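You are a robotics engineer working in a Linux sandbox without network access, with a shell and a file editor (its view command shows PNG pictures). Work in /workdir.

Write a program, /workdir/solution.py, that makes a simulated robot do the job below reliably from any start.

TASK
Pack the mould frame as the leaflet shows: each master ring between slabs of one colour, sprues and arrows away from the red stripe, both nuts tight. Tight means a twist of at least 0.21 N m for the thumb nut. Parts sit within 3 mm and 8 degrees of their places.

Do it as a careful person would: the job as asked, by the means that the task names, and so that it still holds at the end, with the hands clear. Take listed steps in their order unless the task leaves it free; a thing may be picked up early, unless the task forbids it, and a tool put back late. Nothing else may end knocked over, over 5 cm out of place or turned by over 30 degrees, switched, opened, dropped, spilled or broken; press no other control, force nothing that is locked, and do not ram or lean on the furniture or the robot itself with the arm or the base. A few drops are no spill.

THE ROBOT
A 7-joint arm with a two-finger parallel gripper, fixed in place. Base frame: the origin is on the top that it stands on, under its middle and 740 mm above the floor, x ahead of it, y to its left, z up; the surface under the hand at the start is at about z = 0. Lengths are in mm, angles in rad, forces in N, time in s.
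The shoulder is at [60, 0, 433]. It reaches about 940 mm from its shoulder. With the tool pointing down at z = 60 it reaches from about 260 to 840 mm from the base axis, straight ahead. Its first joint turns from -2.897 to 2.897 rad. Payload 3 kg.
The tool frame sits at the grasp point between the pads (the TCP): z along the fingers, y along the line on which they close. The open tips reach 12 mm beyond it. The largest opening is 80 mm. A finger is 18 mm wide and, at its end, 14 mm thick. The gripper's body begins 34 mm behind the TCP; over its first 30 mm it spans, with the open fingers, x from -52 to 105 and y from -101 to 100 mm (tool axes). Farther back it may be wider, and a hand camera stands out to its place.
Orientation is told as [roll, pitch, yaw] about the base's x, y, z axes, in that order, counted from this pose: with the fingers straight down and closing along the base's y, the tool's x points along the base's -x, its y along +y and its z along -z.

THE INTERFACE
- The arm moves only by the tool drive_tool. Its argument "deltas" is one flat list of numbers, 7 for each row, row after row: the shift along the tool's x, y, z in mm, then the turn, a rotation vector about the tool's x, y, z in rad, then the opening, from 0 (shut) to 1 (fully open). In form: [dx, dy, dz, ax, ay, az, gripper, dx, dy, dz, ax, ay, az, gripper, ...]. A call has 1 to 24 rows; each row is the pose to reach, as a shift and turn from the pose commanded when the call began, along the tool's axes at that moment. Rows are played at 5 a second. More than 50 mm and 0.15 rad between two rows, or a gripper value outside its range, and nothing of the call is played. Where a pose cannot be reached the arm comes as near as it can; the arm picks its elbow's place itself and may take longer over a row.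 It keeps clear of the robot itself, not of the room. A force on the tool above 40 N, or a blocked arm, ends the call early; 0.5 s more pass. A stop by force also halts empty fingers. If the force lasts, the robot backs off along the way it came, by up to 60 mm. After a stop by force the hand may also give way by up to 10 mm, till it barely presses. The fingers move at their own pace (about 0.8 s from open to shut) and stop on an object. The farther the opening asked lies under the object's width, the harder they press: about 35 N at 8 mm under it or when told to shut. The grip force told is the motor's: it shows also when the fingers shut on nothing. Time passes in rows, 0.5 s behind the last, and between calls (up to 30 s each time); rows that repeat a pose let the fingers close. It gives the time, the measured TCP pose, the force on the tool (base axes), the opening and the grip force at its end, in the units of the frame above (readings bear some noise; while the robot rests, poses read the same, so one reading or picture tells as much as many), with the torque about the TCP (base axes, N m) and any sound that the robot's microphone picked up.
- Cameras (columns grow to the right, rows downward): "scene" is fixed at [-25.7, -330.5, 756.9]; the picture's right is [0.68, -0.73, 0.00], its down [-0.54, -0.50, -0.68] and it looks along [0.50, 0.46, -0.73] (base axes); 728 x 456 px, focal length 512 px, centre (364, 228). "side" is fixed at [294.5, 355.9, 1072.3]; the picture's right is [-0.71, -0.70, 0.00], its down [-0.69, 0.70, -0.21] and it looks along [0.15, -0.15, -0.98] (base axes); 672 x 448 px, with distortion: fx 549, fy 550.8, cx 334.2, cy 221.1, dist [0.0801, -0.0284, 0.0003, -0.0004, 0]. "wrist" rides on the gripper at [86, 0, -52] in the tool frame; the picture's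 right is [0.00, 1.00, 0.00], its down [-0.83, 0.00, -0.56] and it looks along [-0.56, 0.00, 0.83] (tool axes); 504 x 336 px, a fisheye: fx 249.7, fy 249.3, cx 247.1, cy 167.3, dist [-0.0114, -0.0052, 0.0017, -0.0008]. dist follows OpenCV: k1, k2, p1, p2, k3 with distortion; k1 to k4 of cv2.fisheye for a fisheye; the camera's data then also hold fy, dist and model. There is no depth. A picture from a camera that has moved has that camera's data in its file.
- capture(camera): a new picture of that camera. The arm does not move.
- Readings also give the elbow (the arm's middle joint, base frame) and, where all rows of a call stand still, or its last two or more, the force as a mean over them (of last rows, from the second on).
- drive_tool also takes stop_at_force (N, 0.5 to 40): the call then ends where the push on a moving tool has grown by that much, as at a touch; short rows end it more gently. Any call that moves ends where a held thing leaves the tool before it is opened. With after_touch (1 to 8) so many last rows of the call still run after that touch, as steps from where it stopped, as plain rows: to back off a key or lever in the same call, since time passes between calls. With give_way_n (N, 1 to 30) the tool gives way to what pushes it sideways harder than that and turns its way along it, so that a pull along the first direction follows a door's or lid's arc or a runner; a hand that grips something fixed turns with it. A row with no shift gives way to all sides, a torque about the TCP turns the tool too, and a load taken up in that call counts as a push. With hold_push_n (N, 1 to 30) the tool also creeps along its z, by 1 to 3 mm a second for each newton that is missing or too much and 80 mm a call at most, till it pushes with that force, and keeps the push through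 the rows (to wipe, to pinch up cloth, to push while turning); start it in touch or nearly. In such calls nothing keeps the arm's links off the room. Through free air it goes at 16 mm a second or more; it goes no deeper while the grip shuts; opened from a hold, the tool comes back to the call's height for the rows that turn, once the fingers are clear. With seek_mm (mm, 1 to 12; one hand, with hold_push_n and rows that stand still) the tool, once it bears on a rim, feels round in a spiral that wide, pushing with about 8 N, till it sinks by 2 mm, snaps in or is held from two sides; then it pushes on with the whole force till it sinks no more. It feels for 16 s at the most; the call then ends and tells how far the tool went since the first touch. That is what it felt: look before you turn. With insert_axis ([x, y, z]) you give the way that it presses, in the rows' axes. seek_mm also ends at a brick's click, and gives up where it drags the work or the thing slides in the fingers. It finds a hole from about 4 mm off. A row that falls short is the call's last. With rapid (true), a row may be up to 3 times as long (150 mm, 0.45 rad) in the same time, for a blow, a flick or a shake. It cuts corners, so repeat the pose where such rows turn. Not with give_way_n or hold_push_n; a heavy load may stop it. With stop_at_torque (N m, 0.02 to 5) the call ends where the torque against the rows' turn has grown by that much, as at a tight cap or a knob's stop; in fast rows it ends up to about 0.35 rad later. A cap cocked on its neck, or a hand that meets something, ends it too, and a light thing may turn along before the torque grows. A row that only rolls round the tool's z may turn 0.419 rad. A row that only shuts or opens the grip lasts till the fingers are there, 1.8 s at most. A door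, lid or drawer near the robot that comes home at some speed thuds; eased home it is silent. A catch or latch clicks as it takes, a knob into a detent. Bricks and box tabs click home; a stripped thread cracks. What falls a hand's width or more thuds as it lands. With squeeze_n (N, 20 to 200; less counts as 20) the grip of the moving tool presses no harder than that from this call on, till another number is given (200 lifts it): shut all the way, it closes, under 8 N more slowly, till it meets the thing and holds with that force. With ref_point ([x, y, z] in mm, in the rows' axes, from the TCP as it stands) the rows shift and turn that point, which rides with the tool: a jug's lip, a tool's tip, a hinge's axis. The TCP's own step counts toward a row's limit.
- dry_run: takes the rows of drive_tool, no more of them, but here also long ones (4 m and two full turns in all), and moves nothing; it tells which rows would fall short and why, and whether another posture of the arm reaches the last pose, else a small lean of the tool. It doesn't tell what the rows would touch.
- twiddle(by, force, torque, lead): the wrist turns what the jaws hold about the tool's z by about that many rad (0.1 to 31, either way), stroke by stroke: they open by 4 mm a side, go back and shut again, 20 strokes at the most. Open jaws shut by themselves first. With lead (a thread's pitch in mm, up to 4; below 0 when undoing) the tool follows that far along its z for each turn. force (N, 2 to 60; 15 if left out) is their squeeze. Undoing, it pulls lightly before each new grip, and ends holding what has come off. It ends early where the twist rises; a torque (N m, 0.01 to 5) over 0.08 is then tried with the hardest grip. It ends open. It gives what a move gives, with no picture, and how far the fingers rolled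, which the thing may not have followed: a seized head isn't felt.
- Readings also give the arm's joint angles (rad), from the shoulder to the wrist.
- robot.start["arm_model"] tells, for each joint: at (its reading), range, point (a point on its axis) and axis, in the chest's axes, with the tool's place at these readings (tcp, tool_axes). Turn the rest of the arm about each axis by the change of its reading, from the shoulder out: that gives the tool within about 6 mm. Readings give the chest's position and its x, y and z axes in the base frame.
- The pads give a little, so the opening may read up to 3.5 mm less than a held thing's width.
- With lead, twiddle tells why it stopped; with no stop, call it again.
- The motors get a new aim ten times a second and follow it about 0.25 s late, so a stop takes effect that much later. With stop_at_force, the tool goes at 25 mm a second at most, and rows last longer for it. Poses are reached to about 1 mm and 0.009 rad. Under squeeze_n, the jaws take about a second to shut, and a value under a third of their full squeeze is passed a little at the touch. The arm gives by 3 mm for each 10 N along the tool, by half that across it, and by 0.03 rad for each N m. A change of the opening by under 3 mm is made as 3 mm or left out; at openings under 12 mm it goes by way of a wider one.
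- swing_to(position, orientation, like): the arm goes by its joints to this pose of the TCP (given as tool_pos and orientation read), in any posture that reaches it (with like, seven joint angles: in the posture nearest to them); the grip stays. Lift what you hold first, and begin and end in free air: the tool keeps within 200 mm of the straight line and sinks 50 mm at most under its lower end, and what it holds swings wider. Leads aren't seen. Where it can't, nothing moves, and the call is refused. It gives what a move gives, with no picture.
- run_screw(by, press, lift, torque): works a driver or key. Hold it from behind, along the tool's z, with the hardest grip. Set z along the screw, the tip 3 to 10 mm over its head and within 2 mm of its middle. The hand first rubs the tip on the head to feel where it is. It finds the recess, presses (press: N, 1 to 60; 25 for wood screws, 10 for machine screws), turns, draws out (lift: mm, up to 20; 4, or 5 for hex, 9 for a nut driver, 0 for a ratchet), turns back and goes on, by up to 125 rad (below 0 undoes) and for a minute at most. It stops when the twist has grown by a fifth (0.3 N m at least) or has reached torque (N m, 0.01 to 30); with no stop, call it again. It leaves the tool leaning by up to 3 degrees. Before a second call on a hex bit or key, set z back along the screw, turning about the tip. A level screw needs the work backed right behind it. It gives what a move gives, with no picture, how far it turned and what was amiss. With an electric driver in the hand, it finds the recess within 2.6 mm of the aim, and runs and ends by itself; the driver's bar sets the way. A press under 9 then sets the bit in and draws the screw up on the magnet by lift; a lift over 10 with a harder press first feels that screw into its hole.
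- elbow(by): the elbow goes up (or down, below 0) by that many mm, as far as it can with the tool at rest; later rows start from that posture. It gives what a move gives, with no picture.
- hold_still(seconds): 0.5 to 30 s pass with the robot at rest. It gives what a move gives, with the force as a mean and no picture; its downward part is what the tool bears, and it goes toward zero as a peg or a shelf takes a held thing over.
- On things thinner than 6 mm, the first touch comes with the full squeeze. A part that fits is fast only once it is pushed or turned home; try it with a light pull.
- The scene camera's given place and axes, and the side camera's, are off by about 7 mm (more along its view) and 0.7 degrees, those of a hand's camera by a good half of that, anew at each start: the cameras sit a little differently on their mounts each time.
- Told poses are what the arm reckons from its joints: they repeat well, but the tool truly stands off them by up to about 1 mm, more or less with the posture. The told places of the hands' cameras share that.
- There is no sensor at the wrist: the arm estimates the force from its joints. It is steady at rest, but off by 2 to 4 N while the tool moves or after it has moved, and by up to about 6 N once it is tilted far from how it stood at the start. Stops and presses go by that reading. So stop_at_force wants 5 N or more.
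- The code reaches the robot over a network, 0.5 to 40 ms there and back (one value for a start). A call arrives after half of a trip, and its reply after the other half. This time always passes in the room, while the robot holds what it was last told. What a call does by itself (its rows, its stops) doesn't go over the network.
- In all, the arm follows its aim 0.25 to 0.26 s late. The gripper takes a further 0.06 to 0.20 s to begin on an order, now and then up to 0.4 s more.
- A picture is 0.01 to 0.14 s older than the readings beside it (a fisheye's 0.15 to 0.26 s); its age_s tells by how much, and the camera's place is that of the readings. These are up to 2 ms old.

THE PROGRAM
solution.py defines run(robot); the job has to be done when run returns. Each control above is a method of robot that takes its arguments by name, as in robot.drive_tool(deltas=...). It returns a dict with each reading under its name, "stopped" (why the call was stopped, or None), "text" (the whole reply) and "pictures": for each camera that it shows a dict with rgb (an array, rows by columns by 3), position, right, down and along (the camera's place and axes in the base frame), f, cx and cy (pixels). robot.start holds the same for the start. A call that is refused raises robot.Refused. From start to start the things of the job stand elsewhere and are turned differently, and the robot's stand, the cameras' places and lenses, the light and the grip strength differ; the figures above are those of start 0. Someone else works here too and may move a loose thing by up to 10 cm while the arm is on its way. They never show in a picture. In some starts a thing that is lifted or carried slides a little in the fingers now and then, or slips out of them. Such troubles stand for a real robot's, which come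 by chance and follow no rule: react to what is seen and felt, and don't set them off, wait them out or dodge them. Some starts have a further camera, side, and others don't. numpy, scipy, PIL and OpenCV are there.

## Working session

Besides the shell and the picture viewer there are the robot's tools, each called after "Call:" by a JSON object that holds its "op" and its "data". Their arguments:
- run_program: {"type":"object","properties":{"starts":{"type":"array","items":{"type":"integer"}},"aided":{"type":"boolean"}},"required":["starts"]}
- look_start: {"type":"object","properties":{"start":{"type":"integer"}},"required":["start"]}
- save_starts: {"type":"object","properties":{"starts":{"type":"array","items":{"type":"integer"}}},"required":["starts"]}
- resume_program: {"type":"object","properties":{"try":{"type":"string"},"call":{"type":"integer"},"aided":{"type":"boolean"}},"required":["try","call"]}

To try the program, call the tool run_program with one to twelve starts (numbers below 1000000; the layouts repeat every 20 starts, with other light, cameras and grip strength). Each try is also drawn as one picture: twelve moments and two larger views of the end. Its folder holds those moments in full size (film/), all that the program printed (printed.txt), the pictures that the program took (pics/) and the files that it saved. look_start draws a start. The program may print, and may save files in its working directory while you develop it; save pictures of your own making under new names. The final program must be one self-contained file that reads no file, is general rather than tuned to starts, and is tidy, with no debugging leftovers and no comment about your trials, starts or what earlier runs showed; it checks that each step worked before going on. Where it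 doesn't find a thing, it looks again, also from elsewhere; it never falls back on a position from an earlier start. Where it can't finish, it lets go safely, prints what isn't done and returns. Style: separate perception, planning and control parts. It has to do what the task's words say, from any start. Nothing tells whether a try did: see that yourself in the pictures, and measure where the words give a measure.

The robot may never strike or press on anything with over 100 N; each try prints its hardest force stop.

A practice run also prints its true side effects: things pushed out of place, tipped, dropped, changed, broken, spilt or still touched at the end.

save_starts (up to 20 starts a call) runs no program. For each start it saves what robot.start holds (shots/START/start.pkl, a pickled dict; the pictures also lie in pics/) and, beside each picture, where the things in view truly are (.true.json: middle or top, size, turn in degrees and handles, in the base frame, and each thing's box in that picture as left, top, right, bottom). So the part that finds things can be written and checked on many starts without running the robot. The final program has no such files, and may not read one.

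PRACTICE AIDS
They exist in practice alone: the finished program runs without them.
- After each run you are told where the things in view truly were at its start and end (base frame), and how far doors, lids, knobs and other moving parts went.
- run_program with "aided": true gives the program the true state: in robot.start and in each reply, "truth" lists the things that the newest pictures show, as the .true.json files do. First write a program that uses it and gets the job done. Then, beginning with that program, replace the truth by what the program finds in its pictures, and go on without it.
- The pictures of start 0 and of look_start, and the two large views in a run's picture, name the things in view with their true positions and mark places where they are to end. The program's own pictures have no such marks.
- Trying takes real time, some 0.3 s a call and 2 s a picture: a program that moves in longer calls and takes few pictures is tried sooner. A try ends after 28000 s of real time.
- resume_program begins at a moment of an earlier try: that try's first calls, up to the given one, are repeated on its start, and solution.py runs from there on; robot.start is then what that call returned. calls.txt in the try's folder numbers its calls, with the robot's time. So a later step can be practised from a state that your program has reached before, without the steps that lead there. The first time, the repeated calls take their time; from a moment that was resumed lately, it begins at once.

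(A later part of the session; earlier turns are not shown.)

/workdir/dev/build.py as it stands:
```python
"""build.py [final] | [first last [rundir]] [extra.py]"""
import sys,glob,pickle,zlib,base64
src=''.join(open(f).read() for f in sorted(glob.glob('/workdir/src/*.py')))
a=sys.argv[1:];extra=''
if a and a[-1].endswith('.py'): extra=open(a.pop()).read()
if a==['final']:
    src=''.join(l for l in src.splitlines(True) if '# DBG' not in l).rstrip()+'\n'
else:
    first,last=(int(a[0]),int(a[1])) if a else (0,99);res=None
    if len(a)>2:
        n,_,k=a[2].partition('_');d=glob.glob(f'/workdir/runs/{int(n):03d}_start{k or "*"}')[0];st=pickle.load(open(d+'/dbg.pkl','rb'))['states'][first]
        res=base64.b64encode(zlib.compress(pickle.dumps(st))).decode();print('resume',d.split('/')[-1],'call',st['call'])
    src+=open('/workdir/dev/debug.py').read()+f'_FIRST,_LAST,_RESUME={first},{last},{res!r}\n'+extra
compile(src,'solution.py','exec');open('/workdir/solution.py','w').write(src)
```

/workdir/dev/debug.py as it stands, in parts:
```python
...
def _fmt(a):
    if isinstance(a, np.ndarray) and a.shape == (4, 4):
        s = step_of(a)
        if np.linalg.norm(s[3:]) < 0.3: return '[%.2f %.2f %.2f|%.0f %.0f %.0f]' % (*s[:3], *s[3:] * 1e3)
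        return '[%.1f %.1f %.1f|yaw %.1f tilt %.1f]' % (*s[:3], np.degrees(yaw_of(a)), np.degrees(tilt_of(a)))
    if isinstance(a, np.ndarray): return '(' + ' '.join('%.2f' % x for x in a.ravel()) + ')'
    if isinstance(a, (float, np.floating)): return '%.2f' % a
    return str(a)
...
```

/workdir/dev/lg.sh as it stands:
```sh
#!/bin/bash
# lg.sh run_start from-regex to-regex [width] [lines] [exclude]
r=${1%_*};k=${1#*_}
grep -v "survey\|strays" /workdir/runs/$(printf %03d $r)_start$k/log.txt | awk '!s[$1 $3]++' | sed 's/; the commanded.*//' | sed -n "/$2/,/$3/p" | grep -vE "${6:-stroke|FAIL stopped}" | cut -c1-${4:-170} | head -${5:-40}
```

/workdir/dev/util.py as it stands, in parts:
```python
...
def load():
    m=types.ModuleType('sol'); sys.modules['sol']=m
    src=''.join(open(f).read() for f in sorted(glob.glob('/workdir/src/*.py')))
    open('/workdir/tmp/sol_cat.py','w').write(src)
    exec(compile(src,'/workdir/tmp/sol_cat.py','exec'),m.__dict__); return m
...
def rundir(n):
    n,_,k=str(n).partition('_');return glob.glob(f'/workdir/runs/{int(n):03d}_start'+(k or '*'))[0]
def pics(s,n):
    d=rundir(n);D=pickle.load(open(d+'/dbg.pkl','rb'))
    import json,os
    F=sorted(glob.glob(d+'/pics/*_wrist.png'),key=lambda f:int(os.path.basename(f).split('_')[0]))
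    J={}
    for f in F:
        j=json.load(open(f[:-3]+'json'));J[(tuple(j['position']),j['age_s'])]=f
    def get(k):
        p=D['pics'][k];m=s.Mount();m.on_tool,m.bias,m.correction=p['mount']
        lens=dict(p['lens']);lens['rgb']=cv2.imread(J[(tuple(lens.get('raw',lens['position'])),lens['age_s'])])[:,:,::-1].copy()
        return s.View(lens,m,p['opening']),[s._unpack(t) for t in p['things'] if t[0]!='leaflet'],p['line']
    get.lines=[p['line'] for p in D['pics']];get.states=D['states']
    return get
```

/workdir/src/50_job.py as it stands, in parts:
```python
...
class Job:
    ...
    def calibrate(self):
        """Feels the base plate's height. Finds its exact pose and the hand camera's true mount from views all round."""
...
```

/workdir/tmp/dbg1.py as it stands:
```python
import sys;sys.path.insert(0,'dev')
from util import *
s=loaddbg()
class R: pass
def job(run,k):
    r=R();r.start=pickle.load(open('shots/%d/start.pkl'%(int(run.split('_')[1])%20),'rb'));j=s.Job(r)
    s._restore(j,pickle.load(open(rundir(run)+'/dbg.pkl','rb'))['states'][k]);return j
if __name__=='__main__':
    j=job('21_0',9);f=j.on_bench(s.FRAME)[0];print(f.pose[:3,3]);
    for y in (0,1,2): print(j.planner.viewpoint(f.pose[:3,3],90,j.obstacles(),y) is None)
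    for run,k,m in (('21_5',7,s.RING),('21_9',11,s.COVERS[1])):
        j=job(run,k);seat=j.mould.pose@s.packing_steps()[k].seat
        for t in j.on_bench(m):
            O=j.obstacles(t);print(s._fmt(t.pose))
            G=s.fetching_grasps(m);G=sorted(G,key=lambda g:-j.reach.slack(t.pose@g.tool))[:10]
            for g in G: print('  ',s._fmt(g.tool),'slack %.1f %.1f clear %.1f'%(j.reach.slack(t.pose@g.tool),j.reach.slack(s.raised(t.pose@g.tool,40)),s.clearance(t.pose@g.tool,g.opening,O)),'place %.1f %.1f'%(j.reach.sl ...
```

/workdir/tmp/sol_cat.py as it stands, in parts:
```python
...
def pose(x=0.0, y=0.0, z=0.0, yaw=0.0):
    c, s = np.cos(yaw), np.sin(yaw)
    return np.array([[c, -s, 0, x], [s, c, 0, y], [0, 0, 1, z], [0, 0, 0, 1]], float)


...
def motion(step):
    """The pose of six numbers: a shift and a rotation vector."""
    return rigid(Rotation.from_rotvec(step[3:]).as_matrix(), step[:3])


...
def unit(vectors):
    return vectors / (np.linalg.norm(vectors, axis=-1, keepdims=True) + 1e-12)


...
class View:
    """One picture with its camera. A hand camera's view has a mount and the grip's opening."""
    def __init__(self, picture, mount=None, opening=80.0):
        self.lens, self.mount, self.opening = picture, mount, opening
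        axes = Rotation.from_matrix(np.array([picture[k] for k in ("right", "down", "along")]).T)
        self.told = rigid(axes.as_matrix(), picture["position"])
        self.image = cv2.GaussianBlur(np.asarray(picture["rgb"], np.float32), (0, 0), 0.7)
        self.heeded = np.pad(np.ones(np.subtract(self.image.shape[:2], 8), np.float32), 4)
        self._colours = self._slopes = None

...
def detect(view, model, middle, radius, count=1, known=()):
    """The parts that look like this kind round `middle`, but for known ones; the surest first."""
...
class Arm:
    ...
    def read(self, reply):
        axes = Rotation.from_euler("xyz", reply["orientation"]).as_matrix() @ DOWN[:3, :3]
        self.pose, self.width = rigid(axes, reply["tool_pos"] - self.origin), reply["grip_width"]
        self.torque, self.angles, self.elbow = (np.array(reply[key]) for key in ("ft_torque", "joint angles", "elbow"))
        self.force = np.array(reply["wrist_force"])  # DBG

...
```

Call:
{"op": "run_program", "data": {"starts": [388,3083,4000,4001,4002,4005,4007,4009,4013,4014,4016,4018], "aided": true}}

```text
start 388: the program ran to its end; ended at 1469 s after 844 calls; force stops 0; side effects: none; picture: runs/063_start388/film.png
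truly, at the start (base frame, mm): guide pin middle [358.0, 749.0, 23.0], turned 88.0 degrees; guide pin middle [355.0, 689.0, 23.0], turned 88.0 degrees; window frame middle [54.0, 315.0, 6.0], turned -90.0 degrees; window frame middle [275.0, 192.0, 6.0], turned -80.0 degrees; pink rubber bed middle [91.0, 626.0, 6.0], turned -60.0 degrees; pink rubber cover middle [279.0, 706.0, 6.0], turned -96.0 degrees; master ring middle [75.0, 506.0, 5.0], turned 146.0 degrees; orange rubber bed middle [121.0, 714.0, 6.0], turned -93.0 degrees; orange rubber cover middle [274.0, 787.0, 6.0], turned -124.0 degrees; master ring middle [155.0, 468.0, 5.0], turned -171.0 degrees; blue rubber bed middle [120.0, 813.0, 6.0], turned -105.0 degrees; blue rubber cover middle [265.0, 628.0, 6.0], turned -87.0 degrees; master ring middle [128.0, 364.0, 5.0], turned -176.0 degrees; press plate middle [364.0, 442.0, 14.0], turned -87.0 degrees; thumb nut middle [371.0, 294.0, 8.0], turned 89.0 degrees; thumb nut middle [388.0, 240.0, 8.0], turned 77.0 degrees
truly, at the end (base frame, mm): guide pin middle [273.0, 364.0, 24.0], turned 15.0 degrees; guide pin middle [215.0, 556.0, 24.0], turned 85.0 degrees; window frame middle [54.0, 315.0, 6.0], turned -90.0 degrees; window frame middle [275.0, 192.0, 6.0], turned -80.0 degrees; pink rubber bed middle [91.0, 626.0, 6.0], turned -60.0 degrees; pink rubber cover middle [279.0, 706.0, 6.0], turned -96.0 degrees; master ring middle [75.0, 506.0, 5.0], turned 146.0 degrees; orange rubber bed middle [121.0, 714.0, 6.0], turned -93.0 degrees; orange rubber cover middle [274.0, 787.0, 6.0], turned -124.0 degrees; master ring middle [155.0, 468.0, 5.0], turned -171.0 degrees; blue rubber bed middle [120.0, 813.0, 6.0], turned -105.0 degrees;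 blue rubber cover middle [265.0, 628.0, 6.0], turned -87.0 degrees; master ring middle [128.0, 364.0, 5.0], turned -176.0 degrees; press plate middle [364.0, 442.0, 14.0], turned -87.0 degrees; thumb nut middle [371.0, 294.0, 8.0], turned 89.0 degrees; thumb nut middle [388.0, 240.0, 8.0], turned 77.0 degrees
guide pin: the guide pin does not go in
guide pin: the guide pin does not sit in its place
window frame: the window frame is not where it was seen
window frame: the window frame is not where it was seen
window frame: the window frame is not where it was seen
window frame: the window frame is not where it was seen
window frame: the window frame is not where it was seen
window frame: the window frame is not where it was seen
window frame: the window frame is not where it was seen
window frame: the window frame is not where it was seen
window frame: the window frame is not where it was seen
window frame: the window frame is not where it was seen
window frame: the window frame is not where it was seen
window frame: the window frame is not where it was seen

start 3083: the program ran to its end; ended at 1367 s after 958 calls; force stops 0; side effects: none; picture: runs/063_start3083/film.png
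truly, at the start (base frame, mm): guide pin middle [744.0, -361.0, 23.0], turned 26.0 degrees; guide pin middle [690.0, -388.0, 23.0], turned 26.0 degrees; window frame middle [212.0, -175.0, 6.0], turned 180.0 degrees; window frame middle [167.0, -295.0, 6.0], turned -177.0 degrees; pink rubber bed middle [634.0, -155.0, 6.0], turned 165.0 degrees; pink rubber cover middle [709.0, -242.0, 6.0], turned -180.0 degrees; master ring middle [451.0, -79.0, 5.0], turned 72.0 degrees; orange rubber bed middle [582.0, -27.0, 6.0], turned 172.0 degrees; orange rubber cover middle [815.0, -280.0, 6.0], turned 165.0 degrees; master ring middle [486.0, -145.0, 5.0], turned 54.0 degrees; blue rubber bed middle [754.0, -72.0, 6.0], turned -159.0 degrees; blue rubber cover middle [642.0, -243.0, 6.0], turned -170.0 degrees; master ring middle [402.0, -138.0, 5.0], turned 94.0 degrees; press plate middle [460.0, -370.0, 14.0], turned 175.0 degrees; thumb nut middle [307.0, -384.0, 8.0], turned 2.0 degrees; thumb nut middle [192.0, -408.0, 8.0], turned -16.0 degrees
truly, at the end (base frame, mm): guide pin middle [364.0, -273.0, 24.0], turned -160.0 degrees; guide pin middle [556.0, -215.0, 24.0], turned 54.0 degrees; window frame middle [460.0, -244.0, 32.0], turned -180.0 degrees; window frame middle [460.0, -244.0, 20.0], turned -180.0 degrees; pink rubber bed middle [518.0, -244.0, 20.0], turned -180.0 degrees; pink rubber cover middle [518.0, -243.0, 32.0], turned -180.0 degrees; orange rubber bed middle [460.0, -245.0, 20.0], turned -180.0 degrees; orange rubber cover middle [460.0, -244.0, 32.0], turned -180.0 degrees; master ring middle [460.0, -249.0, 26.0], turned -179.0 degrees; blue rubber bed middle [402.0, -244.0, 20.0], turned -180.0 degrees; blue rubber cover middle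 [402.0, -244.0, 32.0], turned -180.0 degrees; master ring middle [403.0, -248.0, 26.0], turned -180.0 degrees; press plate middle [461.0, -244.0, 52.0], turned -180.0 degrees; thumb nut middle [556.0, -244.0, 52.0], turned -131.0 degrees; thumb nut middle [364.0, -244.0, 52.0], turned -175.0 degrees; frame base plate middle [460.0, -244.0, 29.0], turned -180.0 degrees
guide pin: stopped in row 24: the held thing left the tool; the commanded pose is now the measured one
master ring: the master ring does not sit in its place
master ring: stopped in row 9: the force on the tool changed by as much as was asked; the commanded pose now lies on the row's line, as far along as the tool got
master ring: the master ring does not sit in its place
master ring: stopped in row 12: the held thing left the tool; the commanded pose is now the measured one

start 4000: the program ran to its end; ended at 1144 s after 827 calls; force stops 0; side effects: none; picture: runs/063_start4000/film.png
truly, at the start (base frame, mm): guide pin middle [744.0, 278.0, 23.0], turned 43.0 degrees; guide pin middle [700.0, 237.0, 23.0], turned 43.0 degrees; window frame middle [235.0, 15.0, 6.0], turned -135.0 degrees; window frame middle [333.0, -85.0, 6.0], turned -129.0 degrees; pink rubber bed middle [508.0, 389.0, 6.0], turned -99.0 degrees; pink rubber cover middle [682.0, 325.0, 6.0], turned -137.0 degrees; master ring middle [441.0, 310.0, 5.0], turned 104.0 degrees; orange rubber bed middle [631.0, 390.0, 6.0], turned -138.0 degrees; orange rubber cover middle [749.0, 405.0, 6.0], turned -162.0 degrees; master ring middle [414.0, 234.0, 5.0], turned 135.0 degrees; blue rubber bed middle [539.0, 505.0, 6.0], turned -168.0 degrees; blue rubber cover middle [623.0, 258.0, 6.0], turned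 -133.0 degrees; master ring middle [364.0, 172.0, 5.0], turned 105.0 degrees; press plate middle [592.0, 69.0, 14.0], turned -133.0 degrees; thumb nut middle [482.0, -88.0, 8.0], turned 61.0 degrees; thumb nut middle [409.0, -151.0, 8.0], turned 82.0 degrees
truly, at the end (base frame, mm): guide pin middle [450.0, 64.0, 24.0], turned 35.0 degrees; guide pin middle [545.0, 241.0, 24.0], turned 55.0 degrees; window frame middle [498.0, 153.0, 32.0], turned -135.0 degrees; window frame middle [497.0, 153.0, 20.0], turned -135.0 degrees; pink rubber bed middle [539.0, 194.0, 20.0], turned -135.0 degrees; pink rubber cover middle [538.0, 194.0, 32.0], turned -135.0 degrees; master ring middle [541.0, 191.0, 26.0], turned -135.0 degrees; orange rubber bed middle [497.0, 153.0, 20.0], turned -135.0 degrees; orange rubber cover middle [498.0, 153.0, 32.0], turned -135.0 degrees; master ring middle [501.0, 150.0, 26.0], turned -135.0 degrees; blue rubber bed middle [456.0, 112.0, 20.0], turned -135.0 degrees; blue rubber cover middle [456.0, 112.0, 32.0], turned -135.0 degrees; master ring middle [460.0, 109.0, 26.0], turned -135.0 degrees; press plate middle [498.0, 153.0, 52.0], turned -135.0 degrees; thumb nut middle [430.0, 85.0, 52.0], turned -81.0 degrees; thumb nut middle [566.0, 221.0, 52.0], turned -65.0 degrees
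orange cover: stopped in row 6: the held thing left the tool; the commanded pose is now the measured one
orange cover: the fingers are empty

start 4001: the program ran to its end; ended at 1109 s after 820 calls; force stops 0; side effects: none; picture: runs/063_start4001/film.png
truly, at the start (base frame, mm): guide pin middle [739.0, 236.0, 23.0], turned 47.0 degrees; guide pin middle [699.0, 192.0, 23.0], turned 47.0 degrees; window frame middle [270.0, 17.0, 6.0], turned -137.0 degrees; window frame middle [342.0, -67.0, 6.0], turned -135.0 degrees; pink rubber bed middle [444.0, 356.0, 6.0], turned -151.0 degrees; pink rubber cover middle [696.0, 314.0, 6.0], turned -122.0 degrees; master ring middle [535.0, 316.0, 5.0], turned 132.0 degrees; orange rubber bed middle [551.0, 394.0, 6.0], turned -139.0 degrees; orange rubber cover middle [832.0, 290.0, 6.0], turned -172.0 degrees; master ring middle [393.0, 257.0, 5.0], turned 117.0 degrees; blue rubber bed middle [758.0, 364.0, 6.0], turned -106.0 degrees; blue rubber cover middle [631.0, 254.0, 6.0], turned -133.0 degrees; master ring middle [359.0, 164.0, 5.0], turned 110.0 degrees; press plate middle [577.0, 57.0, 14.0], turned -139.0 degrees; thumb nut middle [458.0, -74.0, 8.0], turned 54.0 degrees; thumb nut middle [435.0, -169.0, 8.0], turned 47.0 degrees
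truly, at the end (base frame, mm): guide pin middle [451.0, 64.0, 24.0], turned 35.0 degrees; guide pin middle [545.0, 242.0, 24.0], turned 55.0 degrees; window frame middle [498.0, 153.0, 32.0], turned -135.0 degrees; window frame middle [498.0, 153.0, 20.0], turned -135.0 degrees; pink rubber bed middle [539.0, 194.0, 20.0], turned -135.0 degrees; pink rubber cover middle [539.0, 195.0, 32.0], turned -135.0 degrees; master ring middle [460.0, 109.0, 26.0], turned -135.0 degrees; orange rubber bed middle [498.0, 153.0, 20.0], turned -135.0 degrees; orange rubber cover middle [498.0, 154.0, 32.0], turned -135.0 degrees; master ring middle [542.0, 191.0, 26.0], turned -135.0 degrees; blue rubber bed middle [457.0, 112.0, 20.0], turned -135.0 degrees; blue rubber cover middle [457.0, 112.0, 32.0], turned -135.0 degrees; master ring middle [501.0, 151.0, 26.0], turned -135.0 degrees; press plate middle [498.0, 154.0, 52.0], turned -135.0 degrees; thumb nut middle [566.0, 221.0, 52.0], turned -72.0 degrees; thumb nut middle [430.0, 85.0, 52.0], turned -138.0 degrees

start 4002: the program ran to its end; ended at 1251 s after 905 calls; force stops 0; side effects: none; picture: runs/063_start4002/film.png
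truly, at the start (base frame, mm): guide pin middle [793.0, 184.0, 23.0], turned 42.0 degrees; guide pin middle [749.0, 144.0, 23.0], turned 42.0 degrees; window frame middle [253.0, 6.0, 6.0], turned -153.0 degrees; window frame middle [375.0, -112.0, 6.0], turned -138.0 degrees; pink rubber bed middle [546.0, 346.0, 6.0], turned -101.0 degrees; pink rubber cover middle [716.0, 278.0, 6.0], turned -132.0 degrees; master ring middle [496.0, 279.0, 5.0], turned 106.0 degrees; orange rubber bed middle [589.0, 428.0, 6.0], turned -168.0 degrees; orange rubber cover middle [785.0, 319.0, 6.0], turned -158.0 degrees; master ring middle [458.0, 195.0, 5.0], turned 119.0 degrees; blue rubber bed middle [666.0, 357.0, 6.0], turned -135.0 degrees; blue rubber cover middle [665.0, 233.0, 6.0], turned -134.0 degrees; master ring middle [420.0, 134.0, 5.0], turned 125.0 degrees; press plate middle [601.0, 22.0, 14.0], turned -135.0 degrees; thumb nut middle [515.0, -107.0, 8.0], turned 36.0 degrees; thumb nut middle [423.0, -188.0, 8.0], turned 31.0 degrees
truly, at the end (base frame, mm): guide pin middle [486.0, 29.0, 24.0], turned 35.0 degrees; guide pin middle [580.0, 206.0, 24.0], turned 55.0 degrees; window frame middle [533.0, 118.0, 32.0], turned -135.0 degrees; window frame middle [533.0, 118.0, 20.0], turned -135.0 degrees; pink rubber bed middle [574.0, 159.0, 20.0], turned -135.0 degrees; pink rubber cover middle [574.0, 159.0, 32.0], turned -135.0 degrees; master ring middle [577.0, 156.0, 26.0], turned -134.0 degrees; orange rubber bed middle [533.0, 117.0, 20.0], turned -135.0 degrees; orange rubber cover middle [533.0, 118.0, 32.0], turned -135.0 degrees; master ring middle [536.0, 115.0, 26.0], turned -135.0 degrees; blue rubber bed middle [492.0, 77.0, 20.0],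 turned -135.0 degrees; blue rubber cover middle [492.0, 77.0, 32.0], turned -135.0 degrees; master ring middle [495.0, 73.0, 26.0], turned -135.0 degrees; press plate middle [533.0, 117.0, 52.0], turned -135.0 degrees; thumb nut middle [465.0, 49.0, 52.0], turned -109.0 degrees; thumb nut middle [601.0, 185.0, 52.0], turned -106.0 degrees
blue bed: the blue bed is gone from its place
master ring: stopped in row 5: the held thing left the tool; the commanded pose is now the measured one
thumb nut: stopped in row 7: the held thing left the tool; the commanded pose is now the measured one

start 4005: the program ran to its end; ended at 1019 s after 769 calls; force stops 0; side effects: none; picture: runs/063_start4005/film.png
truly, at the start (base frame, mm): guide pin middle [722.0, -333.0, 23.0], turned 25.0 degrees; guide pin middle [667.0, -359.0, 23.0], turned 25.0 degrees; window frame middle [317.0, -66.0, 6.0], turned -179.0 degrees; window frame middle [182.0, -242.0, 6.0], turned 151.0 degrees; pink rubber bed middle [612.0, -118.0, 6.0], turned 168.0 degrees; pink rubber cover middle [706.0, -239.0, 6.0], turned -174.0 degrees; master ring middle [530.0, -129.0, 5.0], turned 86.0 degrees; orange rubber bed middle [728.0, -92.0, 6.0], turned 167.0 degrees; orange rubber cover middle [837.0, -271.0, 6.0], turned 157.0 degrees; master ring middle [455.0, -152.0, 5.0], turned 95.0 degrees; blue rubber bed middle [815.0, -140.0, 6.0], turned -161.0 degrees; blue rubber cover middle [640.0, -251.0, 6.0], turned -178.0 degrees; master ring middle [374.0, -155.0, 5.0], turned 87.0 degrees; press plate middle [460.0, -374.0, 14.0], turned 180.0 degrees; thumb nut middle [271.0, -369.0, 8.0], turned 1.0 degrees; thumb nut middle [193.0, -429.0, 8.0], turned 12.0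 degrees
truly, at the end (base frame, mm): guide pin middle [364.0, -273.0, 24.0], turned -11.0 degrees; guide pin middle [556.0, -215.0, 24.0], turned 25.0 degrees; window frame middle [460.0, -244.0, 32.0], turned 180.0 degrees; window frame middle [460.0, -244.0, 20.0], turned 180.0 degrees; pink rubber bed middle [517.0, -244.0, 20.0], turned 180.0 degrees; pink rubber cover middle [518.0, -244.0, 32.0], turned 180.0 degrees; master ring middle [460.0, -248.0, 26.0], turned 180.0 degrees; orange rubber bed middle [460.0, -244.0, 20.0], turned -180.0 degrees; orange rubber cover middle [460.0, -244.0, 32.0], turned -180.0 degrees; blue rubber bed middle [402.0, -244.0, 20.0], turned 180.0 degrees; blue rubber cover middle [402.0, -244.0, 32.0], turned 180.0 degrees; press plate middle [460.0, -244.0, 52.0], turned 180.0 degrees; thumb nut middle [556.0, -244.0, 52.0], turned -130.0 degrees; thumb nut middle [364.0, -244.0, 52.0], turned -177.0 degrees; frame base plate middle [460.0, -244.0, 29.0], turned -180.0 degrees; mould frame leaflet middle [453.0, -531.0, 133.0], turned -180.0 degrees

start 4007: the program ran to its end; ended at 1074 s after 798 calls; force stops 0; side effects: none; picture: runs/063_start4007/film.png
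truly, at the start (base frame, mm): guide pin middle [708.0, -396.0, 23.0], turned -28.0 degrees; guide pin middle [655.0, -368.0, 23.0], turned -28.0 degrees; window frame middle [278.0, -33.0, 6.0], turned 176.0 degrees; window frame middle [174.0, -247.0, 6.0], turned 164.0 degrees; pink rubber bed middle [612.0, -85.0, 6.0], turned -177.0 degrees; pink rubber cover middle [720.0, -263.0, 6.0], turned 177.0 degrees; master ring middle [531.0, -97.0, 5.0], turned 94.0 degrees; orange rubber bed middle [710.0, -165.0, 6.0], turned -163.0 degrees; orange rubber cover middle [825.0, -272.0, 6.0], turned 161.0 degrees; master ring middle [459.0, -122.0, 5.0], turned 60.0 degrees; blue rubber bed middle [808.0, -53.0, 6.0], turned 142.0 degrees; blue rubber cover middle [646.0, -258.0, 6.0], turned 178.0 degrees; master ring middle [376.0, -140.0, 5.0], turned 84.0 degrees; press plate middle [480.0, -374.0, 14.0], turned 176.0 degrees; thumb nut middle [299.0, -390.0, 8.0], turned -2.0 degrees; thumb nut middle [177.0, -387.0, 8.0], turned -14.0 degrees
truly, at the end (base frame, mm): guide pin middle [364.0, -273.0, 24.0], turned -40.0 degrees; guide pin middle [556.0, -215.0, 24.0], turned -20.0 degrees; window frame middle [460.0, -244.0, 32.0], turned -180.0 degrees; window frame middle [460.0, -244.0, 20.0], turned -180.0 degrees; pink rubber bed middle [518.0, -244.0, 20.0], turned -180.0 degrees; pink rubber cover middle [518.0, -243.0, 32.0], turned 180.0 degrees; master ring middle [460.0, -249.0, 26.0], turned 180.0 degrees; orange rubber bed middle [460.0, -244.0, 20.0], turned -180.0 degrees; orange rubber cover middle [460.0, -244.0, 32.0], turned -180.0 degrees; master ring middle [518.0, -248.0, 26.0], turned -179.0 degrees; blue rubber bed middle [403.0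, -244.0, 20.0], turned 180.0 degrees; blue rubber cover middle [402.0, -243.0, 32.0], turned 180.0 degrees; master ring middle [402.0, -248.0, 26.0], turned 179.0 degrees; press plate middle [460.0, -244.0, 52.0], turned -180.0 degrees; thumb nut middle [556.0, -244.0, 52.0], turned -143.0 degrees; thumb nut middle [364.0, -244.0, 52.0], turned -169.0 degrees

start 4009: the program ran to its end; ended at 1135 s after 838 calls; force stops 0; side effects: none; picture: runs/063_start4009/film.png
truly, at the start (base frame, mm): guide pin middle [762.0, 244.0, 23.0], turned 45.0 degrees; guide pin middle [719.0, 201.0, 23.0], turned 45.0 degrees; window frame middle [233.0, 71.0, 6.0], turned -134.0 degrees; window frame middle [315.0, -54.0, 6.0], turned -138.0 degrees; pink rubber bed middle [465.0, 392.0, 6.0], turned -103.0 degrees; pink rubber cover middle [676.0, 334.0, 6.0], turned -154.0 degrees; master ring middle [414.0, 301.0, 5.0], turned 139.0 degrees; orange rubber bed middle [589.0, 444.0, 6.0], turned -141.0 degrees; orange rubber cover middle [781.0, 411.0, 6.0], turned -120.0 degrees; master ring middle [419.0, 227.0, 5.0], turned 156.0 degrees; blue rubber bed middle [653.0, 503.0, 6.0], turned -109.0 degrees; blue rubber cover middle [647.0, 263.0, 6.0], turned -134.0 degrees; master ring middle [339.0, 188.0, 5.0], turned 129.0 degrees; press plate middle [583.0, 44.0, 14.0], turned -135.0 degrees; thumb nut middle [473.0, -74.0, 8.0], turned 58.0 degrees; thumb nut middle [413.0, -145.0, 8.0], turned 64.0 degrees
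truly, at the end (base frame, mm): guide pin middle [451.0, 64.0, 24.0], turned 35.0 degrees; guide pin middle [545.0, 241.0, 24.0], turned 55.0 degrees; window frame middle [498.0, 153.0, 32.0], turned -135.0 degrees; window frame middle [498.0, 153.0, 20.0], turned -135.0 degrees; pink rubber bed middle [539.0, 195.0, 20.0], turned -135.0 degrees; pink rubber cover middle [539.0, 194.0, 32.0], turned -135.0 degrees; master ring middle [542.0, 191.0, 26.0], turned -135.0 degrees; orange rubber bed middle [498.0, 153.0, 20.0], turned -135.0 degrees; orange rubber cover middle [498.0, 153.0, 32.0], turned -135.0 degrees; master ring middle [460.0, 108.0, 26.0], turned -135.0 degrees; blue rubber bed middle [457.0, 112.0, 20.0], turned -135.0 degrees; blue rubber cover middle [457.0, 112.0, 32.0], turned -135.0 degrees; master ring middle [502.0, 150.0, 26.0], turned -135.0 degrees; press plate middle [498.0, 153.0, 52.0], turned -135.0 degrees; thumb nut middle [565.0, 221.0, 52.0], turned -76.0 degrees; thumb nut middle [430.0, 85.0, 52.0], turned -82.0 degrees
blue bed: the blue bed is gone from its place

start 4013: the program ran to its end; ended at 1042 s after 785 calls; force stops 0; side effects: none; picture: runs/063_start4013/film.png
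truly, at the start (base frame, mm): guide pin middle [789.0, 227.0, 23.0], turned 62.0 degrees; guide pin middle [761.0, 174.0, 23.0], turned 62.0 degrees; window frame middle [244.0, 81.0, 6.0], turned -141.0 degrees; window frame middle [351.0, -72.0, 6.0], turned -132.0 degrees; pink rubber bed middle [536.0, 334.0, 6.0], turned -131.0 degrees; pink rubber cover middle [739.0, 280.0, 6.0], turned -136.0 degrees; master ring middle [494.0, 267.0, 5.0], turned 151.0 degrees; orange rubber bed middle [670.0, 327.0, 6.0], turned -144.0 degrees; orange rubber cover middle [805.0, 364.0, 6.0], turned -115.0 degrees; master ring middle [544.0, 252.0, 5.0], turned 136.0 degrees; blue rubber bed middle [666.0, 460.0, 6.0], turned -115.0 degrees; blue rubber cover middle [640.0, 239.0, 6.0], turned -130.0 degrees; master ring middle [418.0, 169.0, 5.0], turned 144.0 degrees; press plate middle [634.0, 35.0, 14.0], turned -133.0 degrees; thumb nut middle [476.0, -97.0, 8.0], turned 63.0 degrees; thumb nut middle [441.0, -158.0, 8.0], turned 36.0 degrees
truly, at the end (base frame, mm): guide pin middle [486.0, 29.0, 24.0], turned 50.0 degrees; guide pin middle [580.0, 206.0, 24.0], turned 70.0 degrees; window frame middle [533.0, 118.0, 32.0], turned -135.0 degrees; window frame middle [533.0, 118.0, 20.0], turned -135.0 degrees; pink rubber bed middle [574.0, 159.0, 20.0], turned -135.0 degrees; pink rubber cover middle [574.0, 159.0, 32.0], turned -135.0 degrees; master ring middle [536.0, 114.0, 26.0], turned -135.0 degrees; orange rubber bed middle [533.0, 118.0, 20.0], turned -135.0 degrees; orange rubber cover middle [533.0, 117.0, 32.0], turned -135.0 degrees; master ring middle [495.0, 73.0, 26.0], turned -136.0 degrees; blue rubber bed middle [492.0, 77.0, 20.0], turned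 -135.0 degrees; blue rubber cover middle [492.0, 77.0, 32.0], turned -135.0 degrees; master ring middle [577.0, 155.0, 26.0], turned -135.0 degrees; press plate middle [533.0, 118.0, 52.0], turned -135.0 degrees; thumb nut middle [601.0, 185.0, 52.0], turned -46.0 degrees; thumb nut middle [465.0, 49.0, 52.0], turned -116.0 degrees

start 4014: the program ran to its end; ended at 1358 s after 967 calls; force stops 0; side effects: none; picture: runs/063_start4014/film.png
truly, at the start (base frame, mm): guide pin middle [818.0, 211.0, 23.0], turned 58.0 degrees; guide pin middle [787.0, 159.0, 23.0], turned 58.0 degrees; window frame middle [257.0, -16.0, 6.0], turned -139.0 degrees; window frame middle [363.0, -124.0, 6.0], turned -129.0 degrees; pink rubber bed middle [590.0, 317.0, 6.0], turned -126.0 degrees; pink rubber cover middle [742.0, 255.0, 6.0], turned -141.0 degrees; master ring middle [482.0, 270.0, 5.0], turned 129.0 degrees; orange rubber bed middle [548.0, 393.0, 6.0], turned -134.0 degrees; orange rubber cover middle [836.0, 311.0, 6.0], turned -178.0 degrees; master ring middle [456.0, 192.0, 5.0], turned 125.0 degrees; blue rubber bed middle [675.0, 461.0, 6.0], turned -167.0 degrees; blue rubber cover middle [648.0, 243.0, 6.0], turned -136.0 degrees; master ring middle [367.0, 120.0, 5.0], turned 148.0 degrees; press plate middle [622.0, 28.0, 14.0], turned -131.0 degrees; thumb nut middle [515.0, -131.0, 8.0], turned 35.0 degrees; thumb nut middle [488.0, -198.0, 8.0], turned 32.0 degrees
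truly, at the end (base frame, mm): guide pin middle [486.0, 29.0, 24.0], turned -4.0 degrees; guide pin middle [581.0, 205.0, 24.0], turned 85.0 degrees; window frame middle [533.0, 117.0, 32.0], turned -135.0 degrees; window frame middle [533.0, 117.0, 20.0], turned -135.0 degrees; pink rubber bed middle [574.0, 158.0, 20.0], turned -135.0 degrees; pink rubber cover middle [574.0, 159.0, 32.0], turned -135.0 degrees; master ring middle [536.0, 114.0, 26.0], turned -135.0 degrees; orange rubber bed middle [533.0, 117.0, 20.0], turned -135.0 degrees; orange rubber cover middle [533.0, 117.0, 32.0], turned -135.0 degrees; master ring middle [577.0, 155.0, 26.0], turned -136.0 degrees; blue rubber bed middle [492.0, 76.0, 20.0], turned -135.0 degrees; blue rubber cover middle [492.0, 77.0, 32.0], turned -135.0 degrees; master ring middle [495.0, 73.0, 26.0], turned -135.0 degrees; press plate middle [533.0, 117.0, 52.0], turned -135.0 degrees; thumb nut middle [601.0, 185.0, 52.0], turned -98.0 degrees; thumb nut middle [465.0, 49.0, 52.0], turned -80.0 degrees
guide pin: stopped in row 24: the held thing left the tool; the commanded pose is now the measured one
orange cover: stopped in row 1: the held thing left the tool; the commanded pose is now the measured one
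thumb nut: the thumb nut is gone from its place

start 4016: the program ran to its end; ended at 1126 s after 823 calls; force stops 0; side effects: none; picture: runs/063_start4016/film.png
truly, at the start (base frame, mm): guide pin middle [691.0, -345.0, 23.0], turned 21.0 degrees; guide pin middle [635.0, -366.0, 23.0], turned 21.0 degrees; window frame middle [326.0, -59.0, 6.0], turned 175.0 degrees; window frame middle [174.0, -273.0, 6.0], turned 160.0 degrees; pink rubber bed middle [627.0, -173.0, 6.0], turned -165.0 degrees; pink rubber cover middle [717.0, -264.0, 6.0], turned 166.0 degrees; master ring middle [548.0, -111.0, 5.0], turned 100.0 degrees; orange rubber bed middle [646.0, -26.0, 6.0], turned 146.0 degrees; orange rubber cover middle [840.0, -292.0, 6.0], turned 159.0 degrees; master ring middle [453.0, -149.0, 5.0], turned 78.0 degrees; blue rubber bed middle [823.0, -108.0, 6.0], turned -177.0 degrees; blue rubber cover middle [635.0, -261.0, 6.0], turned -169.0 degrees; master ring middle [378.0, -153.0, 5.0], turned 98.0 degrees; press plate middle [437.0, -364.0, 14.0], turned 178.0 degrees; thumb nut middle [282.0, -392.0, 8.0], turned -17.0 degrees; thumb nut middle [200.0, -449.0, 8.0], turned -18.0 degrees
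truly, at the end (base frame, mm): guide pin middle [364.0, -273.0, 24.0], turned 5.0 degrees; guide pin middle [556.0, -215.0, 24.0], turned 25.0 degrees; window frame middle [461.0, -243.0, 32.0], turned 180.0 degrees; window frame middle [461.0, -243.0, 20.0], turned 180.0 degrees; pink rubber bed middle [518.0, -244.0, 20.0], turned 180.0 degrees; pink rubber cover middle [519.0, -243.0, 32.0], turned 180.0 degrees; master ring middle [519.0, -248.0, 26.0], turned 180.0 degrees; orange rubber bed middle [461.0, -243.0, 20.0], turned -180.0 degrees; orange rubber cover middle [460.0, -243.0, 32.0], turned 180.0 degrees; master ring middle [460.0, -248.0, 26.0], turned 180.0 degrees; blue rubber bed middle [403.0, -243.0, 20.0], turned 180.0 degrees; blue rubber cover middle [403.0, -244.0, 32.0], turned -180.0 degrees; master ring middle [402.0, -248.0, 26.0], turned 180.0 degrees; press plate middle [461.0, -243.0, 52.0], turned 180.0 degrees; thumb nut middle [556.0, -244.0, 52.0], turned -150.0 degrees; thumb nut middle [364.0, -244.0, 52.0], turned 136.0 degrees
orange bed: the orange bed is gone from its place
orange bed: stopped in row 9: the held thing left the tool; the commanded pose is now the measured one

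start 4018: the program ran to its end; ended at 1120 s after 830 calls; force stops 0; side effects: none; picture: runs/063_start4018/film.png
truly, at the start (base frame, mm): guide pin middle [773.0, 218.0, 23.0], turned 46.0 degrees; guide pin middle [731.0, 175.0, 23.0], turned 46.0 degrees; window frame middle [252.0, 45.0, 6.0], turned -141.0 degrees; window frame middle [366.0, -67.0, 6.0], turned -136.0 degrees; pink rubber bed middle [592.0, 299.0, 6.0], turned -113.0 degrees; pink rubber cover middle [705.0, 313.0, 6.0], turned -143.0 degrees; master ring middle [514.0, 329.0, 5.0], turned 124.0 degrees; orange rubber bed middle [549.0, 401.0, 6.0], turned -143.0 degrees; orange rubber cover middle [804.0, 359.0, 6.0], turned -160.0 degrees; master ring middle [417.0, 225.0, 5.0], turned 121.0 degrees; blue rubber bed middle [683.0, 504.0, 6.0], turned -155.0 degrees; blue rubber cover middle [671.0, 220.0, 6.0], turned -129.0 degrees; master ring middle [357.0, 181.0, 5.0], turned 113.0 degrees; press plate middle [587.0, 61.0, 14.0], turned -138.0 degrees; thumb nut middle [504.0, -65.0, 8.0], turned 63.0 degrees; thumb nut middle [416.0, -168.0, 8.0], turned 45.0 degrees
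truly, at the end (base frame, mm): guide pin middle [450.0, 64.0, 24.0], turned 35.0 degrees; guide pin middle [545.0, 241.0, 24.0], turned 69.0 degrees; window frame middle [497.0, 153.0, 32.0], turned -135.0 degrees; window frame middle [498.0, 153.0, 20.0], turned -135.0 degrees; pink rubber bed middle [538.0, 194.0, 20.0], turned -135.0 degrees; pink rubber cover middle [538.0, 194.0, 32.0], turned -135.0 degrees; master ring middle [460.0, 109.0, 26.0], turned -135.0 degrees; orange rubber bed middle [497.0, 153.0, 20.0], turned -135.0 degrees; orange rubber cover middle [498.0, 153.0, 32.0], turned -135.0 degrees; master ring middle [501.0, 150.0, 26.0], turned -135.0 degrees; blue rubber bed middle [457.0, 112.0, 20.0], turned -135.0 degrees; blue rubber cover middle [457.0, 112.0, 32.0], turned -135.0 degrees; master ring middle [542.0, 191.0, 26.0], turned -135.0 degrees; press plate middle [497.0, 153.0, 52.0], turned -135.0 degrees; thumb nut middle [566.0, 220.0, 52.0], turned -69.0 degrees; thumb nut middle [430.0, 85.0, 52.0], turned -113.0 degrees
```

```bash
cd /workdir; python3 dev/build.py final; for r in runs/063_*; do echo $r $(grep -E "pressed" $r/log.txt | awk '{for(i=1;i<=NF;i++) if($i=="pressed") printf "%s ", $(i+1)}') NUT $(grep NUT $r/log.txt | awk '{print $NF}' | cut -c1-4) $(grep -c DONE $r/log.txt); done
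```

```text
runs/063_start3083 0.00 -0.34 -0.34 -0.34 -0.44 -0.34 -0.44 0.26 0.06 NUT 31.0 30.0 1
runs/063_start388 2.30 NUT 0
runs/063_start4000 0.40 -0.59 -0.39 -0.29 -0.59 -0.49 -0.49 -0.09 -0.19 NUT 31.0 34.0 1
runs/063_start4001 0.40 -0.42 -0.12 -0.42 -0.32 -0.52 -0.62 -0.02 -0.12 NUT 32.0 32.0 1
runs/063_start4002 0.60 -0.50 -0.80 -0.60 -0.80 -0.60 -0.90 -0.10 -0.30 NUT 37.0 37.0 1
runs/063_start4005 0.30 -0.43 -0.43 -0.43 -0.63 -0.53 -0.43 -0.13 -0.03 NUT 29.0 30.0 1
runs/063_start4007 0.00 -0.22 -0.12 -0.32 -0.52 -0.62 -0.22 -0.02 -0.02 NUT 39.0 40.0 1
runs/063_start4009 0.50 -0.39 -0.59 -0.49 -0.79 -0.49 -0.59 -0.09 -0.19 NUT 38.0 37.0 1
runs/063_start4013 0.70 -0.38 -0.48 -0.48 -0.78 -0.58 -0.38 -0.38 -0.28 NUT 37.0 37.0 1
runs/063_start4014 1.00 -0.57 -0.47 -0.47 -0.67 -0.67 -0.67 -0.27 -0.47 NUT 29.0 30.0 1
runs/063_start4016 0.10 -0.33 -0.33 -0.53 -0.53 -0.63 -0.53 -0.03 -0.13 NUT 32.0 35.0 1
runs/063_start4018 0.60 -0.50 -0.50 -0.50 -0.60 -0.70 -0.50 -0.00 -0.30 NUT 34.0 36.0 1
```

```bash
cd /workdir; dev/lg.sh 63_388 "calib" "step 3" 190 64 "survey|inhand|mould \[.*\] 0.[0-9]* 0.[0-9]*$|caught|stock [^w]"
```

```text
39 56s calib 5 0.40 [3.75 0.46 -3.84|8 11 -10] [245.9 458.4 -0.0|yaw -89.4 tilt 0.0] #0
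39 56s leaflet [34.00 188.25 0.00|0 0 -10] 0.19
52 102s stock window frame [55.7 316.6 0.0|yaw 90.5 tilt 0.0] 0.48 0.94
52 102s == step 0 guide pin real 230
55 110s confirm guide pin [-0.37 -1.78 0.00|0 0 0] 0.76 0.84 #6
55 110s grasp 2.84 [0.0 0.0 30.0|yaw -60.0 tilt 180.0]
58 114s confirm guide pin [-1.01 3.09 0.00|0 0 0] 0.46 0.71 #7
61 117s shut 7.00 [0.31 0.44 0.33|-4 0 3] 0.12 #8
64 123s align [0.24 -0.15 -0.16|1 -1 0] mould [-0.54 0.55 -0.44|-3 -0 -2] 0.55 #9
77 149s sunk 6.76 (-3.30 2.70 4.60)
80 151s align [-0.24 -0.24 -0.37|0 -1 0] mould [-0.60 0.55 -0.27|-3 1 -3] 0.53 #10
96 181s sunk 7.46 (1.70 -0.20 6.50)
99 183s align [-0.48 -0.39 -0.15|-0 -1 0] mould [-0.46 0.50 -0.16|-3 1 -2] 0.54 #11
112 209s sunk 7.34 (1.40 -0.80 6.00)
113 210s FAIL the guide pin does not go in
114 210s recover 7.00 [216.6 554.1 51.2|yaw 40.9 tilt 179.7] #12
139 246s stray guide pin [360.9 691.1 4.3|yaw -110.4 tilt 0.0] 0.56 0.63 0.54 0.69 #13
142 257s confirm guide pin [0.04 1.34 0.00|0 0 0] 0.55 0.83 #19
142 257s grasp 2.89 [0.0 0.0 30.0|yaw 150.0 tilt 180.0]
145 261s confirm guide pin [1.83 -1.96 0.00|0 0 0] 0.61 0.66 #20
148 265s shut 7.00 [1.38 -0.16 0.61|4 -0 -2] 0.43 #21
151 271s align [-0.50 0.14 0.14|1 4 3] mould [0.54 -0.19 -0.40|2 2 -3] 0.54 #22
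167 302s sunk 0.47 (-2.10 3.00 0.20)
173 308s placed [-0.04 -0.86 -0.05|1 -0 0] 0.24 0.05 #23
173 308s FAIL the guide pin does not sit in its place
174 308s recover 79.90 [227.3 564.4 100.1|yaw 40.5 tilt 179.9] #24
184 319s stray guide pin [215.2 558.5 4.6|yaw -153.0 tilt 0.0] 0.88 0.96 0.54 0.70 #25
185 324s == step 1 guide pin real 615
188 329s confirm guide pin [0.15 -1.35 0.00|0 0 0] 0.65 0.55 #31
188 329s grasp 7.83 [0.0 0.0 32.2|yaw -30.0 tilt 162.0]
191 333s confirm guide pin [-0.69 0.41 0.00|0 0 0] 0.74 0.67 #32
194 337s shut 6.70 [1.60 0.35 0.32|-2 -4 1] 0.43 #33
198 346s align [-0.28 -0.46 0.70|3 -172 -13] mould [-0.22 0.12 -0.45|4 -3 0] 0.50 #34
209 360s sunk -0.33 (1.50 -3.70 0.80)
215 366s placed [-0.01 -0.17 -0.04|1 -1 -0] 1.00 0.81 #35
218 370s placed [0.22 -0.11 -0.02|-0 0 0] 0.93 0.83 #36
218 370s == step 2 window frame real 695
221 373s confirm window frame [] #37
231 385s stray window frame [277.9 194.8 2.7|yaw 100.3 tilt 2.5] 0.59 0.61 0.66 0.83 #38
234 398s confirm window frame [4.44 3.77 -0.12|-0 0 6] 0.30 0.68 #44
244 409s stray window frame [278.1 193.5 1.8|yaw 100.1 tilt 2.4] 0.57 0.60 0.67 0.82 #45
247 421s confirm window frame [2.60 2.42 -0.10|0 -1 -18] 0.24 0.84 #51
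257 432s stray window frame [278.0 193.6 1.9|yaw 100.2 tilt 2.3] 0.59 0.58 0.65 0.83 #52
260 444s confirm window frame [5.09 3.80 -0.15|-0 0 5] 0.29 0.73 #58
260 444s FAIL the window frame is not where it was seen
261 444s recover 79.90 [257.7 200.3 90.0|yaw 160.2 tilt 179.7] #59
271 456s stray window frame [278.0 194.0 2.0|yaw 100.2 tilt 2.3] 0.56 0.56 0.65 0.83 #60
274 470s confirm window frame [4.11 2.26 -0.08|0 -1 -19] 0.30 0.80 #66
284 481s stray window frame [278.2 193.3 1.8|yaw 100.2 tilt 2.3] 0.57 0.59 0.65 0.82 #67
287 494s confirm window frame [5.35 4.18 -0.17|0 0 5] 0.32 0.72 #73
297 505s stray window frame [278.1 194.2 2.3|yaw 100.2 tilt 2.3] 0.59 0.58 0.67 0.83 #74
300 518s confirm window frame [4.24 2.24 -0.07|0 -1 -17] 0.28 0.78 #80
310 529s stray window frame [278.1 194.1 2.1|yaw 100.2 tilt 2.3] 0.60 0.61 0.64 0.83 #81
313 542s confirm window frame [4.93 4.03 -0.14|-0 0 5] 0.33 0.71 #87
313 542s FAIL the window frame is not where it was seen
314 542s recover 79.90 [257.9 200.8 89.8|yaw 160.2 tilt 179.7] #88
318 546s follow thumb nut [('thumb nut', '[0.46 -0.77 0.00|0 0 0]', '0.46')]
324 554s stray window frame [278.1 193.7 1.9|yaw 100.1 tilt 2.3] 0.62 0.63 0.68 0.82 #89
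327 567s confirm window frame [4.30 2.87 -0.11|0 -1 -15] 0.32 0.80 #95
337 578s stray window frame [278.2 193.8 1.9|yaw 100.2 tilt 2.2] 0.58 0.60 0.67 0.83 #96
340 593s confirm window frame [5.04 4.03 -0.15|-0 0 5] 0.31 0.72 #102
350 604s stray window frame [277.8 194.2 2.3|yaw 100.2 tilt 2.3] 0.63 0.64 0.64 0.83 #103
353 618s confirm window frame [4.49 2.24 -0.07|0 -1 -22] 0.27 0.77 #109
363 630s stray window frame [277.8 194.0 2.2|yaw 100.2 tilt 2.5] 0.66 0.65 0.64 0.82 #110
```

```bash
cd /workdir && cat > tmp/t6.py <<'E'
from dbg1 import *
import json,os,time
def views_of(run):
    d=rundir(run);g=pics(s,run);v0,ts,line=g(0);n=int(line.split()[0])
    caps=[l for l in open(d+'/calls.txt').read().split('\n') if 'capture' in l and int(l.split()[0])<=n]
    F=sorted(glob.glob(d+'/pics/*_wrist.png'),key=lambda f:int(os.path.basename(f).split('_')[0]))
    k=[i for i,f in enumerate(F) if json.load(open(f[:-3]+'json'))['position']==list(v0.lens.get('raw',v0.lens['position']))][0]
    org=np.subtract(v0.lens.get('raw',v0.lens['position']),v0.lens['position']);V=[]
    for f in F[k-2:k+4]:
        j=json.load(open(f[:-3]+'json'));j['rgb']=cv2.imread(f)[:,:,::-1].copy();j['position']=j['position']-org;V.append(s.View(j,v0.mount,80))
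    return V[0],V[1:],ts[0]
if __name__=='__main__':
  rng=np.random.default_rng(1)
  for run in sys.argv[1:]:
    top,V,base=views_of(run);m=top.mount;row=[]
    for trial in range(7):
        if trial==0: m.correction=np.eye(4)
        else: m.correction=good@s.motion(np.r_[s.unit(rng.normal(size=3))*(8+trial*1.5),rng.normal(size=3)*.007])
        B=s.detect(top,s.BASE,base.pose[:,3],100)
        if not B: row.append('nobase');continue
        b=B[0];t0=time.time();mf=s.calibrate(m,V,[b]);dt=time.time()-t0
        row.append('%.2f'%mf)
        if trial==0: s.calibrate(m,V,[b]);mf=s.calibrate(m,V,[b]);good=m.correction.copy();row.append('(%.2f %s)'%(mf,s._fmt(good)))
    print(run,' '.join(row),'%.1fs'%dt)
E
python3 tmp/t6.py 63_388 63_3083 63_4000 60_3097
```

```text
63_388 0.18 (0.17 [5.01 0.20 -9.46|5 8 -3]) 0.19 0.17 0.18 0.21 0.18 0.17 0.6s
63_3083 0.22 (0.21 [-0.33 -4.59 4.17|6 4 -3]) 0.22 0.22 0.21 0.59 0.17 0.41 0.5s
63_4000 0.17 (0.17 [0.19 -4.50 -4.53|-7 8 6]) 0.17 0.21 0.16 0.17 0.17 0.17 0.7s
60_3097 0.23 (0.23 [-3.75 2.19 9.14|-1 7 4]) 0.23 0.23 0.22 0.23 0.20 0.18 0.6s
```

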